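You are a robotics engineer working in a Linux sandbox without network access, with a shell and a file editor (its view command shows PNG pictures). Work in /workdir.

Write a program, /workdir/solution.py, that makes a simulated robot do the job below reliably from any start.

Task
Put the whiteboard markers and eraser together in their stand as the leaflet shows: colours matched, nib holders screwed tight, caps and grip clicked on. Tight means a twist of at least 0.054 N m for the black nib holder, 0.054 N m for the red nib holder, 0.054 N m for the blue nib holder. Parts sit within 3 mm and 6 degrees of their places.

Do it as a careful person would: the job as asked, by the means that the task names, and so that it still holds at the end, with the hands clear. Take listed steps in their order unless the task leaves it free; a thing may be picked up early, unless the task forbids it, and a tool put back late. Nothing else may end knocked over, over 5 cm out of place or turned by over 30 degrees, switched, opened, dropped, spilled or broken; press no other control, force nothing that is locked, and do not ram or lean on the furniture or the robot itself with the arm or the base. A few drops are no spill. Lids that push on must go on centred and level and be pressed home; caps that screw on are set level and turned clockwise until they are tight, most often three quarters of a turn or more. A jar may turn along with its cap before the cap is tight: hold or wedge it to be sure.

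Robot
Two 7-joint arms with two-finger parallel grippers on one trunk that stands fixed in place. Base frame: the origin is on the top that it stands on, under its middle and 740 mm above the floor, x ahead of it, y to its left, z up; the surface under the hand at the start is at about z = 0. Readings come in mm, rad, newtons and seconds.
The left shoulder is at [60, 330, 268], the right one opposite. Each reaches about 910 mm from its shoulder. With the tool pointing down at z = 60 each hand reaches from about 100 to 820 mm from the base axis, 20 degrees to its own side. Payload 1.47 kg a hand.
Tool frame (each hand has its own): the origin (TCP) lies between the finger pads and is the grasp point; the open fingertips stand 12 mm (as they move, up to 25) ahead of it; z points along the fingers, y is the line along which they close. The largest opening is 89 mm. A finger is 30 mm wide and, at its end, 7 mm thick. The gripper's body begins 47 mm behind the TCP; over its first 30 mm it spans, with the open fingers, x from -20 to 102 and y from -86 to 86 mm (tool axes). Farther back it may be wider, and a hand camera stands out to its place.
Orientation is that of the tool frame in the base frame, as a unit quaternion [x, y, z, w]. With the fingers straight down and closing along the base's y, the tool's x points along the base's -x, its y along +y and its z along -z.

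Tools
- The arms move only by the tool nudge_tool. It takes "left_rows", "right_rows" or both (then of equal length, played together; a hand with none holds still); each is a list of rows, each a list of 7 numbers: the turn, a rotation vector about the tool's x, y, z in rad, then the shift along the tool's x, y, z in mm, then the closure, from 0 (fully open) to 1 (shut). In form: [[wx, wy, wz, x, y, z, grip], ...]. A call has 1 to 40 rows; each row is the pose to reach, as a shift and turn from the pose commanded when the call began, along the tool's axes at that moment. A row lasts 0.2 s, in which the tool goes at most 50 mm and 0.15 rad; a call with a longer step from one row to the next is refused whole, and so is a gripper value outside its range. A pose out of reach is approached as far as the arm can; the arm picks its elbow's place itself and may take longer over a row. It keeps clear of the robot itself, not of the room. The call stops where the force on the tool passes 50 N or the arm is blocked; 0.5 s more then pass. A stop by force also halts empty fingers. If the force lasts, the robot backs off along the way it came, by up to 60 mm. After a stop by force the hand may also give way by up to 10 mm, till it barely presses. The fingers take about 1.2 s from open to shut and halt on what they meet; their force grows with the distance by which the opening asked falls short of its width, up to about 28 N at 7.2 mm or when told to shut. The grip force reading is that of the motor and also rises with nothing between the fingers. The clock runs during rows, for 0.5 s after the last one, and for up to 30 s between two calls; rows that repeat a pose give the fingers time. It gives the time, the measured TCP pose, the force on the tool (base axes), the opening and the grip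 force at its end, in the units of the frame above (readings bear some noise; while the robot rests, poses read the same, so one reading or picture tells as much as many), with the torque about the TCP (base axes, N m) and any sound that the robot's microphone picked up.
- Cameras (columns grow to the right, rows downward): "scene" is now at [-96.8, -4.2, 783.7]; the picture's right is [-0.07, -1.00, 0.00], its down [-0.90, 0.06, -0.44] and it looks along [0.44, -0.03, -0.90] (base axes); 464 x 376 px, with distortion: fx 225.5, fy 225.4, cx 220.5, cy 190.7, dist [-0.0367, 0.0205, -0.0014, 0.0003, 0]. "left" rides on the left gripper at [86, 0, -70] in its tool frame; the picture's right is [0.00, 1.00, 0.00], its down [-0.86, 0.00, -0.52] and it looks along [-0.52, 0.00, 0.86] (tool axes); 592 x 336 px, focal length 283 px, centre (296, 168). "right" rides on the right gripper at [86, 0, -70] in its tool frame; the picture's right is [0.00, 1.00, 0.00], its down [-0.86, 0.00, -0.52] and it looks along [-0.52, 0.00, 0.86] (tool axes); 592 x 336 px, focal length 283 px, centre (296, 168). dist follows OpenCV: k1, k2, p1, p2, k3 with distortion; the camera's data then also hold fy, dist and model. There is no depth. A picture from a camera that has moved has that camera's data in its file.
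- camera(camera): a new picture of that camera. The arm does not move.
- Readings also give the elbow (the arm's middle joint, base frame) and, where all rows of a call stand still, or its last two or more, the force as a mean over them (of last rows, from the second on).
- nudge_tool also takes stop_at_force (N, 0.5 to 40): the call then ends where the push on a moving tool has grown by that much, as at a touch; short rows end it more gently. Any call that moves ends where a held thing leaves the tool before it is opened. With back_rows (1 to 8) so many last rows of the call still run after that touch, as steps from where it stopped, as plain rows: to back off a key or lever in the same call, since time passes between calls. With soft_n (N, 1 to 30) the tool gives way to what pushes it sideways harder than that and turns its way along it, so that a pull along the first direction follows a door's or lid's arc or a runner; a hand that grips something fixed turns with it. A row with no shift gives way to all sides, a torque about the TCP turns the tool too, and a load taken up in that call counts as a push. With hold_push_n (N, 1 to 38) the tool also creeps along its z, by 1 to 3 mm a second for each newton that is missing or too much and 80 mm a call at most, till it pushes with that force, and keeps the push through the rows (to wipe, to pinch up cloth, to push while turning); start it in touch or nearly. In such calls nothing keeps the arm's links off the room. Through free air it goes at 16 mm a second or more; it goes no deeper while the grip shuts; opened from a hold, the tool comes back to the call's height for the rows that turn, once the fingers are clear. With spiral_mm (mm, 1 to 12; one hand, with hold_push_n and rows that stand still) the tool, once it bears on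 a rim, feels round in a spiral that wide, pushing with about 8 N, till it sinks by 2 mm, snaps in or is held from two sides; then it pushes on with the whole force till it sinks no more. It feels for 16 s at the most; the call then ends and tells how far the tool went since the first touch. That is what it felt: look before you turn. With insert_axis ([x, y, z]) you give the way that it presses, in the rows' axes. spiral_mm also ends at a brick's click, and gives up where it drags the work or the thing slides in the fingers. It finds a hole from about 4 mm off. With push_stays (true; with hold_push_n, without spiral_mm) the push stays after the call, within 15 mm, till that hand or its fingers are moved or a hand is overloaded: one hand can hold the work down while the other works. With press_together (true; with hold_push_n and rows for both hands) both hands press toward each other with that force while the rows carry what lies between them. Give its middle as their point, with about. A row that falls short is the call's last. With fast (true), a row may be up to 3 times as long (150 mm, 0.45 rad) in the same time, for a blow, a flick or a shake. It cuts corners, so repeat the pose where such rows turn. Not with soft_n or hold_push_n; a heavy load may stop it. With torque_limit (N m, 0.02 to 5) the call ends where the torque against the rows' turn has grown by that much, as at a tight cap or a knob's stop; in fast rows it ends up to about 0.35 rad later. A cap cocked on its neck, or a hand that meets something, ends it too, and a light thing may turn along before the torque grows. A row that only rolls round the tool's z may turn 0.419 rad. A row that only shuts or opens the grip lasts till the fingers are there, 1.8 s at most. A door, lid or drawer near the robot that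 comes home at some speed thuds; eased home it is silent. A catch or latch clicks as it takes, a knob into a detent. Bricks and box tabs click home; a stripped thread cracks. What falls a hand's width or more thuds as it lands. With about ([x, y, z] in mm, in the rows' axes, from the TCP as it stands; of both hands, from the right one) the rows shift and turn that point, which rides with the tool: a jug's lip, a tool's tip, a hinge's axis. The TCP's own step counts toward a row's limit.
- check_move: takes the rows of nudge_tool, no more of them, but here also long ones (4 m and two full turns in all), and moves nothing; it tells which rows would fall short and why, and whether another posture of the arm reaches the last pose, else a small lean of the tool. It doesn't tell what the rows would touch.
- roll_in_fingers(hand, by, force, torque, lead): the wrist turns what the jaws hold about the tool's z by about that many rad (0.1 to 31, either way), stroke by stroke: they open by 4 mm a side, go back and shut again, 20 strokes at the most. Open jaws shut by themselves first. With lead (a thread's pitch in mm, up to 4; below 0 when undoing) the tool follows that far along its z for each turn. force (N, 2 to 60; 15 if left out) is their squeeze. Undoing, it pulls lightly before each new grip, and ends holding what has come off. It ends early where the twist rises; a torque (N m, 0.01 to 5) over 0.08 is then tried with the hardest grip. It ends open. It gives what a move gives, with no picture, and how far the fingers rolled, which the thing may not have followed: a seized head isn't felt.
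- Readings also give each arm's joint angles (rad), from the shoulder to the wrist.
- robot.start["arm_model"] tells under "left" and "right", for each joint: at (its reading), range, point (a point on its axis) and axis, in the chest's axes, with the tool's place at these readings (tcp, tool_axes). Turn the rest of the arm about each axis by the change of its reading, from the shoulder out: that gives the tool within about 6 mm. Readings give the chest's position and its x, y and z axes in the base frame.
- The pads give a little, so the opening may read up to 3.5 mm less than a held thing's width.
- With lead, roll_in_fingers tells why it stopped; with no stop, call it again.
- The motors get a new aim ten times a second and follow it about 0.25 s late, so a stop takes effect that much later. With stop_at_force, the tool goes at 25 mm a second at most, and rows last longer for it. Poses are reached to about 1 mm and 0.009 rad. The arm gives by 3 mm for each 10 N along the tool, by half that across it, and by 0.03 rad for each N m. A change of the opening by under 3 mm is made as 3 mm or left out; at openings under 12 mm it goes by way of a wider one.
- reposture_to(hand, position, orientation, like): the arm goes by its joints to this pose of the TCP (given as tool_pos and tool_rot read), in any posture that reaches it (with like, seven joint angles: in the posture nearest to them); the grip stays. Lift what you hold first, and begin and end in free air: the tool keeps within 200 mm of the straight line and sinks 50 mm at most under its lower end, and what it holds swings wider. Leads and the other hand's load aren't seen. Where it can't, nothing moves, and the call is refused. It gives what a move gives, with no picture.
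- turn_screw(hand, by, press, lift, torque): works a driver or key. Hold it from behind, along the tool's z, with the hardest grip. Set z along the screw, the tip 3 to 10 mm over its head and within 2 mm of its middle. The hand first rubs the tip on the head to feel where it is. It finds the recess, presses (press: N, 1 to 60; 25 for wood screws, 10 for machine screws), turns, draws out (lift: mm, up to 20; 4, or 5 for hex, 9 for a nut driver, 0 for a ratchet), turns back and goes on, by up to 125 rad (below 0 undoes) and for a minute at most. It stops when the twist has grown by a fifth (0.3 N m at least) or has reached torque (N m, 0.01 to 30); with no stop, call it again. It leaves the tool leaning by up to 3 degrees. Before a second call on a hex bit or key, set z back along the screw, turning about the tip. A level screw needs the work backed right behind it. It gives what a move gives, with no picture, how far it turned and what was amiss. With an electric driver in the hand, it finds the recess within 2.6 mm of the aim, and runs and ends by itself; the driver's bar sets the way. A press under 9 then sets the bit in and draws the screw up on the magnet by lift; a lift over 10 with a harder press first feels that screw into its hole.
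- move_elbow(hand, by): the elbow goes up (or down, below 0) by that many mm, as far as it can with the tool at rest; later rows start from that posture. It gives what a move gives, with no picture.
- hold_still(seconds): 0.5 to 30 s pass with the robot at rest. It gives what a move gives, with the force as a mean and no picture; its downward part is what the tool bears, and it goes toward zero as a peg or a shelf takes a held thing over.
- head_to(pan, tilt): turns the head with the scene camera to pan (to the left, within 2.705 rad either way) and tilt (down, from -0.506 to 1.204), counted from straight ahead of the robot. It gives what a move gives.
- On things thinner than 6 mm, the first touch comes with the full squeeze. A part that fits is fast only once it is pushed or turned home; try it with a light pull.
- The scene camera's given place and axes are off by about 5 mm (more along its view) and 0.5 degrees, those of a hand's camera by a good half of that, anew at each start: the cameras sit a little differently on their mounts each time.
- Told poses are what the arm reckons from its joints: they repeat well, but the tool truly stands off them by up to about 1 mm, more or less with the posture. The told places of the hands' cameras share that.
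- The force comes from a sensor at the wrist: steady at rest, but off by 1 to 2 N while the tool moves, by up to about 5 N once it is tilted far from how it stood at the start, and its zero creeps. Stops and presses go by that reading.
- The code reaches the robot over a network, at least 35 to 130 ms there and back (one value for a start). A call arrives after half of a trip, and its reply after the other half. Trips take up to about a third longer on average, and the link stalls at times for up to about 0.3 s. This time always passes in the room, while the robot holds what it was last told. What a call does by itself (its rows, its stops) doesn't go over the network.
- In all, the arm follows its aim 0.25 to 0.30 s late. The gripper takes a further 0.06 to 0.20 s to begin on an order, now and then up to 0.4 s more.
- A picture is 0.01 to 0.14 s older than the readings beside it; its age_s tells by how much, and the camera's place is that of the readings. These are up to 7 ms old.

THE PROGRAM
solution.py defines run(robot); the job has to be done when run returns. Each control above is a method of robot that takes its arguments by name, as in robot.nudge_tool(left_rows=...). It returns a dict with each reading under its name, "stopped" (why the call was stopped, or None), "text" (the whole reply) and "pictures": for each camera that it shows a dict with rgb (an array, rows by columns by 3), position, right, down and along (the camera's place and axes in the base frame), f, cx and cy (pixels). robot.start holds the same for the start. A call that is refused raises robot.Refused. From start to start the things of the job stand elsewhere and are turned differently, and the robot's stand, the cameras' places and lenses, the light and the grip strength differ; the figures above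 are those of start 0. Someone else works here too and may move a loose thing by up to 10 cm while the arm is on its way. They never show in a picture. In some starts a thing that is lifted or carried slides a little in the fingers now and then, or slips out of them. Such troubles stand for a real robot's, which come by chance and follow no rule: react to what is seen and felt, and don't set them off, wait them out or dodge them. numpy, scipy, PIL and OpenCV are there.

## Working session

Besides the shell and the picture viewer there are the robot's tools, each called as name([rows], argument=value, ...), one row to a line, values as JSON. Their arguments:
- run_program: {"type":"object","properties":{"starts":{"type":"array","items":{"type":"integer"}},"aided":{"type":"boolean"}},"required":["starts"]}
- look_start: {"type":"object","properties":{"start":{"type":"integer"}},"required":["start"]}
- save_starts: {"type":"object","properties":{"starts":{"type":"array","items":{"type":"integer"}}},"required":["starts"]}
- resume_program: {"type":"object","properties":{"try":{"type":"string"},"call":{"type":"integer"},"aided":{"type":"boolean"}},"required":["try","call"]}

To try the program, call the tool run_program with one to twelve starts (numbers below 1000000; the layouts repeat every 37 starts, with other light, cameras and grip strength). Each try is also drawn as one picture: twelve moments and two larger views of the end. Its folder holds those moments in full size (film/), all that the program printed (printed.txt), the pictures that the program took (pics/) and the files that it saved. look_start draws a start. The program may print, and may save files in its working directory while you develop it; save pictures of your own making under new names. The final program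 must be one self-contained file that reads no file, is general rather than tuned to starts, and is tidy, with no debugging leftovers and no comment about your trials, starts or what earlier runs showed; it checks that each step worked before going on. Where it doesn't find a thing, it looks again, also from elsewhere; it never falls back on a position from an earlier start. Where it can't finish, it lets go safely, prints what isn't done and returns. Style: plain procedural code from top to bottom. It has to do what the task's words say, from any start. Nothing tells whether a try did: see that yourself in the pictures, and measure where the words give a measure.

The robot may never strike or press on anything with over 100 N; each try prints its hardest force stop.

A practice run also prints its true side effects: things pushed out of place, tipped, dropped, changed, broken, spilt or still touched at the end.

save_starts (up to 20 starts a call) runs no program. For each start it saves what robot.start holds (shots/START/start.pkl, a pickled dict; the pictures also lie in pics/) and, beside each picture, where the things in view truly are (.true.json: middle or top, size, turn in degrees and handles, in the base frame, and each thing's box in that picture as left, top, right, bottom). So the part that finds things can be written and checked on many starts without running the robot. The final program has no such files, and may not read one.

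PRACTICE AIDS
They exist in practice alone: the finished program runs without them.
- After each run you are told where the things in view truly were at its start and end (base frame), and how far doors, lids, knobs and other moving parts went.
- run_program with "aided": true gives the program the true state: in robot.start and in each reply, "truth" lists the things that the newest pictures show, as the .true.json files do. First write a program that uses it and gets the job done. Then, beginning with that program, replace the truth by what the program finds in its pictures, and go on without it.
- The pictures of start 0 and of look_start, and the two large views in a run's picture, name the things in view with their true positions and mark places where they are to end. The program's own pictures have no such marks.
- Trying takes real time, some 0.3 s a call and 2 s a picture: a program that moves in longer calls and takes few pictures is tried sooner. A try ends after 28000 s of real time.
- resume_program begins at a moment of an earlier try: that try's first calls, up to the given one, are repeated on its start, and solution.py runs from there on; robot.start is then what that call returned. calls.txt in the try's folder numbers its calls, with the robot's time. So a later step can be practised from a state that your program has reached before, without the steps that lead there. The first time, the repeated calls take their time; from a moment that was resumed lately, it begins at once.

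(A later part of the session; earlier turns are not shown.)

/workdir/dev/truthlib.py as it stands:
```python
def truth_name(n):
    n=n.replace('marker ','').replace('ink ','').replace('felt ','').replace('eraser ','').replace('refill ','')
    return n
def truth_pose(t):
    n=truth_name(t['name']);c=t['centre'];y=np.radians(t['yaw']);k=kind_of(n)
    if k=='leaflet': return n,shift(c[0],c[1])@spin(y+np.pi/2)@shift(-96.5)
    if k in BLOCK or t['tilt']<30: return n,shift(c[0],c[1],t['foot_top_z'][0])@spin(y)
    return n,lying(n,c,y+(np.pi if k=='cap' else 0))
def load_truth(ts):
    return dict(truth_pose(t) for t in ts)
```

View /workdir/view/a.png

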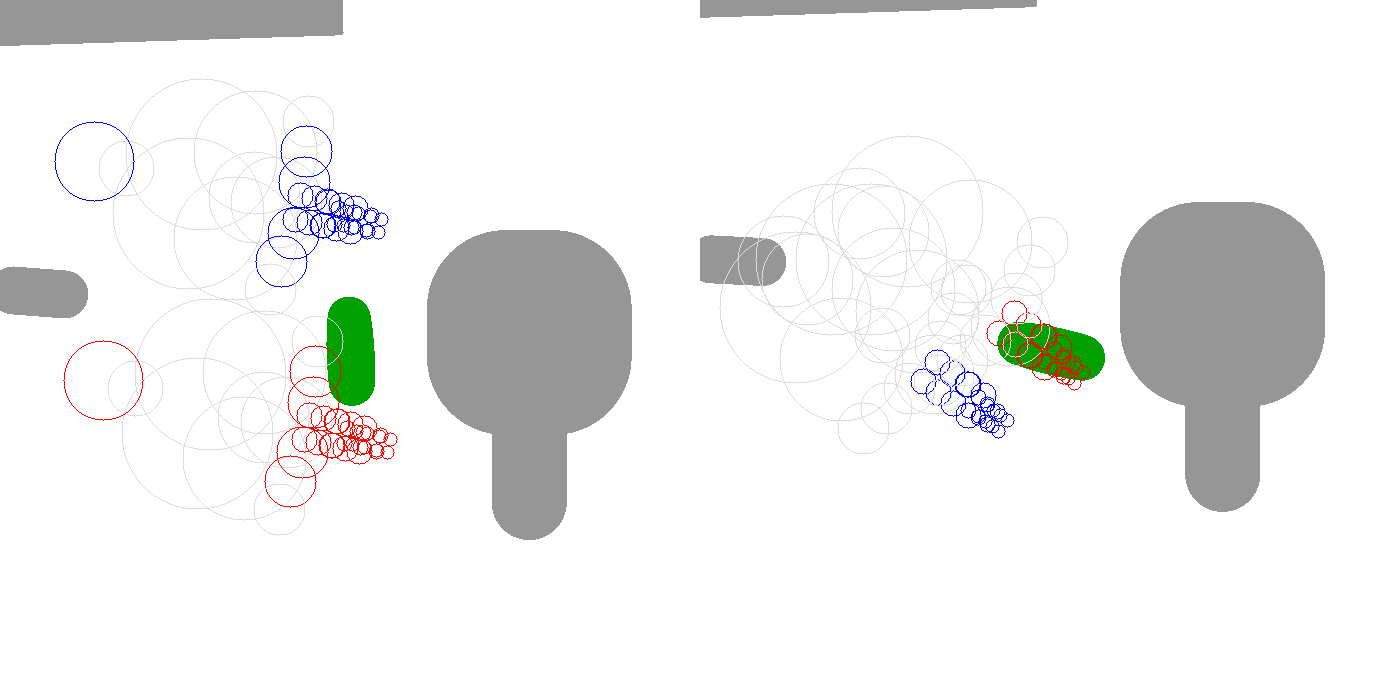

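```bash
cd /workdir; wc -l src/*; cat dev/build.sh; cat dev/sum.sh; ls runs 2>/dev/null | tail -3; ls
```

```text
    21 src/05_debug.py
   326 src/10_geometry.py
   135 src/20_clearance.py
   227 src/30_motion.py
   365 src/40_vision.py
   442 src/45_recognition.py
   245 src/50_planning.py
   468 src/60_skills.py
    95 src/70_job.py
  2324 total
#!/bin/bash
# build.sh        -> solution.py with logging ;  build.sh final -> stripped
cd /workdir/src
if [ "$1" = final ]; then cat 10_* [2-9]*.py | grep -v '# dbg$' > ../solution.py
else cat 10_* 05_* [2-9]*.py ../dev/truthlib.py > ../solution.py; fi
cd ..; python3 -m py_compile solution.py && rm -rf __pycache__; wc -l solution.py
#!/bin/bash
# sum.sh run : only the unusual lines of every start of a run
for d in /workdir/runs/$1_start*; do echo "--- $(basename $d) pics $(ls $d/v*.pkl | wc -l) taps $(grep -c ' tap ' $d/log.txt) finds $(grep -c ' find ' $d/log.txt)"
grep -E "calibrate [a-z]* 0\.[0-6]|LOST|SHORT|NOT IN|LAST|moved|touched|returned| lost |gone|refused|not arr|off the way|no way|laid|FINAL|screwed.*False|None \(|\* .*stopped" $d/log.txt | sed 's/np.float64//g; s/  */ /g; s/stopped in row [0-9]* //; s/; the commanded pose is now the measured one//; s/nudge_tool//' | cut -c1-${W:-100} | head -${N:-14}
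grep -E " (felt|down|press) " $d/log.txt | sed -E 's/\[ */[/g; s/  */ /g; s/nib holder/nib/; s/(black|red|blue) //' | awk '{ if($2=="felt") printf "f%s%s ", $4, ($3=="True"?"":"!"); else if($2=="down") {gsub(/\]/,"",$7); printf "%s%.0f ", substr($3,1,3), $7} else {gsub(/\]/,"",$6); printf "P%.0f ", $6} } END {print ""}' | cut -c1-400
done
055_start511
055_start515
055_start701
dev
pics
runs
shots
solution.py
src
start0
view
```

```bash
cd /workdir; dev/build.sh; cat src/70_job.py; cat src/50_planning.py
```

```text
2334 solution.py
# ---------------------------------------------------------------------------------------- the job

def get_bearings(robot):
    """Calibrate the hand cameras, find the table and the leaflet, then the stand and the parts; False without a table."""
    now.update({key: value for key, value in robot.start.items() if key != "pictures"})
    opening.update({hand: FULLY_OPEN for hand in HANDS})
    slots.update({colour + " " + kind: (x, y) for kind, y in RACK_ROWS.items() for colour, x in zip(COLOURS, RACK_COLUMNS)})
    racked.extend(slots)
    for hand in HANDS:
        calibrate(prepare(hand, robot.start["pictures"][hand]))
    views = [prepare("scene", robot.start["pictures"]["scene"])]
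    for pan in (0.0, -0.9, 0.9, None):
        find_table(views)
        if "table" in room:
            find_leaflet(views)
        if "leaflet" in things or pan is None:
            break
        ask(robot, "head_to", pan=pan, tilt=1.0)
        views.append(take_picture(robot, "scene"))
    if "table" not in room:
        return False
    if find(robot, []):  # from far off, the rack's two rows may be mistaken for each other
        look_from(robot, plan_view(middle_of("rack") + 40 * UP, 270, (0.2, 0.5)))
    find(robot, PARTS)
    for hand, aside in itertools.product(HANDS, (150, 300, 0)):
        if calibration[hand] < WELL_CALIBRATED:
            look_from(robot, plan_view(MIDDLE + (0, SIDE[hand] * aside, 0), 350, (0.3, 0.5), hands=[hand]))
    return True


def bring_to_seat(robot, name):
    """Fetch a part and put it in its seat; one that lies awkwardly is first moved to a free spot."""
    moves = misses = rakes = 0
    for _ in range(12):
        if not find(robot, [name]) or name in seated:
            break
        if kind_of(name) in ("cap", "pad", "grip") and abs(things[name][2, 2]) < 0.5:
            tell_ends_apart(robot, name)
            if name not in things:
                continue
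        plan = plan_pick(name)
        note("plan", name, plan and plan[1], CHOICE[0])  # dbg
        awkward = not plan or (plan[0] > 3.2 and not moves and name not in racked)
        if awkward or (kind_of(name) == "cap" and name not in oriented and not moves):
            plan, awkward = plan_move(name), True
        by_the_nib = plan and kind_of(name) == "nib holder" and abs(plan[3][1][:3, 1] @ things[name][:3, 2]) > 0.8
        if not plan or (by_the_nib and rakes < 3) or (misses == 3 and name not in racked):
            make_room(robot, name)
            misses, rakes = 0, rakes + 1
        elif not pick_up(robot, name, plan):
            misses += 1
        else:
            sounds.clear()
            if not awkward and put_in(robot, plan[1]):
                seated.append(name)
                break
            lay_down(robot, plan[1])
            moves, misses = moves + 1, 0
    return name in seated


def fit_part(robot, name):
    """Seat a part and make it fast; tells whether that worked."""
    fasten = {"nib holder": screw_tight, "cap": press_home, "grip": press_home}.get(kind_of(name))
    for attempt in range(5):
        if not (name in seated or bring_to_seat(robot, name)) or not find(robot, []):
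            return False
        if fasten and fasten(robot, name):
            return True
        if not is_in_place(robot, name):
            note("NOT IN PLACE", name)  # dbg
            lose_track(name)
        elif not fasten:
            return True
        elif attempt % 2 and fasten is press_home:
            move_aside(robot, name)
    return False


def run(robot):
    ROBOT[0] = robot  # dbg
    if not get_bearings(robot):
        print("Nothing is done: the table was not found.")
        return
    steps = [list(parts) for _, parts in itertools.groupby(PARTS, kind_of)]
    for name in [name for parts in steps for name in 2 * parts] + PARTS:  # what fails is tried again
        if name not in done: note("=====", name)  # dbg
        if name not in done and RESTS_ON[name] in done + ["stand"] and fit_part(robot, name):
            done.append(name)
            things[name] = seat_of(name)
    left_over = [name for name in PARTS if name not in done or kind_of(name) in ("cap", "grip") and not is_in_place(robot, name)]
    for hand in HANDS:
        stand_aside(robot, hand)
    take_picture(robot, "scene"); note("FINAL", FINAL())  # dbg
    print("Not done: " + ", ".join(left_over) if left_over else "The markers and the eraser are together in their stand.")
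# --------------------------------------------------------------------------------------- planning
# A plan is (cost, hand, chain of postures, tool poses): the arm travels to the first pose and goes
# on to the others in straight lines.

def easiest(hands, choices, width, skip=(), caution=1.0):
    """The best plan for any of the hands through any of the lists of poses, or None."""
    balls, solids, plans = hand_balls(width), obstacles(skip), []
    for poses in choices:
        if all(hand_room(pose, balls, solids) > 0 for pose in poses[::-1]):
            found = [(reach(hand, poses, balls, solids, caution), hand) for hand in hands]
            plans += [(way[0], hand, way[1], poses) for way, hand in found if way]
    return min(plans, key=lambda plan: plan[0], default=None)


def plan_view(point, away, slants, headings=ALL_ROUND[::2], hands=HANDS, skip=()):
    """The best plan to see a point from that far off, along a line that nothing crosses."""
    blockers = np.vstack([obstacles(skip, cautious=False), MAST, FEET, *COLUMN.values()])
    choices = []
    for slant, heading in itertools.product(slants, headings):
        line = point - np.linspace(25, away, 30)[:, None] * pointing_down(point, heading, slant)[:3, 2]
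        if gaps(line, blockers).min() > 12:
            choices.append([pointing_down(line[-1], heading, slant - CAMERA_TILT) @ inverse(frame(CAMERA))])
    return easiest([hand for hand in hands if hand not in held], choices, FULLY_OPEN)


def finger_corners(tool, name):
    return carry(tool, box((-15, 15), [0], [fingertips(thickness_of(name))]))


def lowered(tool, name, height):
    """The tool pose, moved up or down till the lowest corner of its fingers is at the height."""
    return shift(z=height - finger_corners(tool, name)[:, 2].min()) @ tool


def pinching(name, point, heading, lean, height):
    """A tool pose whose fingers reach down to the height and bear on the part around the point."""
    offset = shift(-np.clip(20 * lean, -15, 15), 0, -fingertips(thickness_of(name)))
    return lowered(pointing_down(point, heading, lean) @ offset, name, height)


def span_of(name, tool):
    """The opening that lets the fingers of a tool pose pass a part."""
    return 2 * abs(carry(inverse(tool), np.vstack(body_of(name)))[:, 1]).max() + FINGER_GAP


def block_grasps_of(name, foot):
    """The ways to take a block with the fingers ending so far above its bottom.

    One that isn't flat and right way up is taken aslant near an end: a quarter turn of the hand then
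    sets it on end, or from there lays it flat.
    """
    pose = things[name]
    leans, spots = (0, -0.2, 0.2, -0.4, 0.4, -0.65, 0.65), (0, -18, 18, -34, 34)
    if not is_upright(pose):
        leans, spots = (-0.8, -0.65, -0.95, 0, 0.3), (18, 34)
    if abs(pose[2, 0]) < 0.9:
        pose = shift(z=level_of(name)) @ standing(middle_of(name), heading_of(pose[:3, 0]))
    ways = [(3 * abs(lean - leans[0]) + max(lean, 0) + abs(along) / 40,
             [pose @ spin(turn) @ pinching(name, (along, 0, 0), 0, lean, foot) for turn in (0, np.pi)])
            for lean in leans for along in spots]
    return sorted(ways, key=lambda way: way[0])


def grasps_of(name):
    """The ways to take a part, as it rests now, for seating: (penalty, tool poses that hold it alike)."""
    kind, pose = kind_of(name), things[name]
    if kind in BLOCK:
        return block_grasps_of(name, FINGER_FOOT[kind]) if is_upright(pose) and level_of(name) < 5 else []
    if is_upright(pose):
        height, depth = UPRIGHT_GRASP[kind]
        forms = [(lean, 0, depth) for lean in (0, -0.3, 0.3, -0.6, -0.85, 0.6, 0.85)]
        forms += [(lean, 7 * np.sign(lean), 6) for lean in (-0.6, -0.85, 0.6, 0.85)]  # by the fingers' corner
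        return [(1.5 * abs(lean) + max(lean, 0) + abs(aside) / 7,
                 [pointing_down(carry(pose, (0, 0, height)), heading, lean) @ shift(aside, 0, depth - fingertips(thickness_of(name)))
                  for heading in ALL_ROUND]) for lean, aside, depth in forms]
    ways, along = [], np.array([*pose[:2, 2], 0])
    for penalty, turn, lean in LYING_GRASPS:
        tool = pinching(name, pose[:3, 3], heading_of(along) + turn, lean, level_of(name) + TABLE_GAP)
        excess = carry(inverse(pose), finger_corners(tool, name))[:, 2].min() - FINGER_FOOT[kind]
        ways.append((penalty, [shift(*(-excess * along / (along @ along))) @ tool]))
    return ways


def plain_grasps_of(name):
    """The ways to take a part just to move it."""
    kind, pose = kind_of(name), things[name]
    if kind in BLOCK:
        return block_grasps_of(name, TABLE_GAP + 1)
    if is_upright(pose):
        return grasps_of(name)
    forms = [(0, skew) for skew in (0, -0.25, 0.25, -0.5, 0.5, -0.8, 0.8, -1.1, 1.1, -1.3, 1.3)]
    forms += [(along, 0) for along in (-26, 26) if name in slots]
    ways = [(abs(lean) + 3 * abs(skew) + abs(along) / 100,
             [pinching(name, waist_of(name) + along * pose[:3, 2], heading_of(pose[:3, 2]) + turn + skew,
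                       lean, level_of(name) + TABLE_GAP) for turn in (0, np.pi)])
            for lean in (0, -0.3, 0.3, -0.6, 0.6, 0.72, -0.9, -1.15) for along, skew in forms]
    return sorted([way for way in ways if span_of(name, way[1][0]) < FULLY_OPEN - 4], key=lambda way: way[0])


def seating(name, tool):
    """From the tool pose that has a held part in its seat: the poses to come by, to wait at and to let go."""
    kind = kind_of(name)
    let_go = shift(z=RESTS_HIGH.get(kind, 0)) @ tool
    if kind == "cartridge":
        let_go = lowered(tool, name, ENTRANCE[kind] + 3)
    return [shift(z=ENTRANCE[kind] + above - SEAT[kind]) @ tool for above in (55, WAITS_ABOVE)] + [let_go]


def plan_seating(hand, name, grasp):
    turns = (0, np.pi) if kind_of(name) in BLOCK else ALL_ROUND
    choices = [seating(name, seat_of(name) @ spin(turn) @ inverse(grasp)) for turn in turns]
    return easiest([hand], choices, thickness_of(name) + FINGER_GAP, [name])


def plan_pick(name, to_seat=True, seatings=None, caution=1.0):
    """The best plan to take a part, if need be so that the same hand can seat it; or None."""
    best, seatings = None, {} if seatings is None else seatings
    for way, (penalty, tools) in enumerate(grasps_of(name) if to_seat else plain_grasps_of(name)):
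        approaches = [[[shift(z=HOVER) @ tool, tool] for tool in tools]]
        if name not in racked:
            approaches.append([[tool @ shift(z=-HOVER), tool] for tool in tools])
        for hand, choices in itertools.product(HANDS, approaches):
            limit = (best[0] if best else np.inf) - penalty - 0.3 * (choices is not approaches[0])
            pick = limit > 0.6 and easiest([hand], choices, span_of(name, tools[0]), [name], caution)
            if not pick or pick[0] + 0.3 > limit:
                continue
            if to_seat and (hand, way) not in seatings:
                seatings[hand, way] = plan_seating(hand, name, inverse(pick[3][1]) @ things[name])
            place = seatings[hand, way] if to_seat else pick
            if place and pick[0] + place[0] < limit:
                best = (penalty + pick[0] + place[0], *pick[1:])
                CHOICE[0] = (round(penalty, 2), round(pick[0], 2), round(place[0], 2))  # dbg
    return best


def plan_move(name):
    """The best plan to take a part just to move it, with less room to spare if need be; or None."""
    return next(filter(None, (plan_pick(name, to_seat=False, caution=caution) for caution in CAUTIONS)), None)


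def ways_out(name):
    """Strokes of a fingertip that would free a part, the best first: (start, move), behind the part or else on its top."""
    body, middle, ways = np.vstack(body_of(name)), waist_of(name), []
    around = np.vstack([row for other in things if other != name for row in solids_of(other)] + [MAST, FEET])
    axis = heading_of(things[name][:3, 0 if name in BLOCK or is_upright(things[name]) else 2])
    travels = np.array([0, 15, 30, 45, 60, 90, 130])
    for turn in ALL_ROUND[::3]:
        ahead, aside = rotation_z(axis + turn)[:, :2].T
        spare = np.array([gaps(body + far * ahead, around).min() for far in travels])
        safe = over_table(middle + travels[:, None] * ahead, 70) | (ahead @ (MIDDLE - middle) > 0)
        passable = np.cumprod((spare > spare[0] - 1.5) & safe)
        gains = (spare - spare[0]) * passable - np.maximum(travels - 60, 0) / 4
        gain, far = gains.max(), travels[gains.argmax()]
        if gain > 6:
            behind = middle + (((body - middle) @ ahead).min() - 20) * ahead + (body[:, 2].min() + 3 - middle[2]) * UP
            ways += [(gain + 100, behind + offset * aside, (far + 20) * ahead) for offset in (0, -6, 6)]
            if name in BLOCK or not is_upright(things[name]):
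                top = middle + ((body[:, 2].max() - middle[2] if name in BLOCK else thickness_of(name) / 2) - 4) * UP
                ways += [(gain / rank, top + offset * ahead, (far if name in BLOCK else 45) * ahead)
                         for rank, offset in ((2, -8), (3, -3), (5, 3), (8, 8))]
    return [way[1:] for way in sorted(ways, key=lambda way: -way[0])]


def plan_rake(name):
    """The best plan to get a part out of a nook with shut fingers, by pushing it or by rolling it under them."""
    for (start, move), caution in itertools.product(ways_out(name), CAUTIONS[::2]):
        tools = [lowered(pointing_down(start, heading, lean) @ shift(-15 * np.sign(lean), 0, -fingertips(0)), name, start[2])
                 for heading in ALL_ROUND[::2] + chance.random() for lean in (0, -0.35, 0.35, -0.7, 0.7, -1)]
        if start[2] < middle_of(name)[2]:
            tools = [tool for tool in tools if hand_room(tool, hand_balls(0), np.array(solids_of(name))) > 0]
        choices = [[shift(z=20) @ tool @ shift(z=-35), tool, shift(*move) @ tool] for tool in tools]
        plan = easiest(HANDS, choices, 0, [name], caution)
        if plan:
            return plan
    return None


def table_cells(step):
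    """Points on the table within reach, and how far each is from the things and the robot's feet."""
    xs = np.arange(-1000, 1301, step)
    cells = np.stack(np.meshgrid(xs, xs - 150, [10.0], indexing="ij"), -1).reshape(-1, 3)
    in_reach = np.min([np.linalg.norm((cells - SHOULDER[hand])[:, :2], axis=1) for hand in HANDS], 0) < 850
    cells = cells[in_reach & over_table(cells)]
    solids = np.vstack([row for name in things for row in solids_of(name)] + [MAST, FEET])
    return cells, gaps(cells, solids).min(1)


def laid_pose(hand, point, heading):
    """How a held part can be set down: a round one as it was taken, a block as near to right way up as may be."""
    name, grasp = held[hand]
    if name not in BLOCK:
        return standing(point, heading) if name in taken_upright else lying(name, point, heading)
    return min(ways_to_rest(name, point, heading), key=lambda pose: max((pose @ inverse(grasp))[2, 2], -0.5))


def plan_laying(hand):
    """The best plan to set a held part down on a free spot from which it can be seated, or None."""
    name, grasp = held[hand]
    cells, spare = table_cells(60)
    for _, _, _, poses in shunned:
        spare = np.minimum(spare, np.linalg.norm((cells - poses[-1][:3, 3])[:, :2], axis=1))
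    cells = cells[(spare > 70) & over_table(cells, 120)]
    cells = cells[np.argsort(np.linalg.norm(cells - MIDDLE, axis=1))]
    best, seatings = None, {}
    for count, cell in enumerate(cells[:60:2]):
        for heading in ALL_ROUND[::3] + chance.random():
            pose = laid_pose(hand, cell, heading)
            tool = shift(z=0.5) @ pose @ inverse(grasp)
            plan = easiest([hand], [[shift(z=HOVER) @ tool, tool]], thickness_of(name) + FINGER_GAP)
            if plan and (not best or plan[0] + 1 < best[0]):
                things[name] = pose
                later = "stand" in things and plan_pick(name, name not in BLOCK or is_upright(pose), seatings)
                del things[name]
                cost = plan[0] + (later[0] if later else 8)
                best = (cost, *plan[1:]) if not best or cost < best[0] else best
        if best and best[0] < 1.6 + 0.25 * count:
            break
    return best


def plan_strokes(name):
    """The best plan to twist a nib holder: above it, then on it from a stroke's start to its end."""
    point = carry(seat_of(name), (0, 0, COLLAR + fingertips(STEM)))
    for caution, stroke in [*itertools.product(CAUTIONS, (4.1, 2.9, 2.1, 1.3)), (CAUTIONS[-1], 0.9), (CAUTIONS[-1], 0.6)]:
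        choices = [[pointing_down(point + 50 * UP, heading)]
                   + [pointing_down(point, heading - turn) for turn in np.linspace(0, stroke, int(stroke / 0.45) + 2)]
                   + [pointing_down(point + 50 * UP, heading - stroke)] for heading in ALL_ROUND]
        plan = easiest(HANDS, choices, STEM + FINGER_GAP, [name], caution)
        if plan:
            return plan
    return None


def plan_press(name):
    """The best plan to press on the middle of a part with shut fingers."""
    top = carry(seat_of(name), (0, 0, length_of(name)))
    for caution, leans in itertools.product(CAUTIONS, ([0], [-0.3, 0.3])):
        tools = [pointing_down(top, heading, lean) @ shift(-15 * np.sign(lean), 0, -fingertips(0))
                 for heading in ALL_ROUND for lean in leans]
        plan = easiest(HANDS, [[shift(z=45) @ tool, tool] for tool in tools], 0, [name, RESTS_ON[name]], caution)
        if plan:
            return plan
    return None
```

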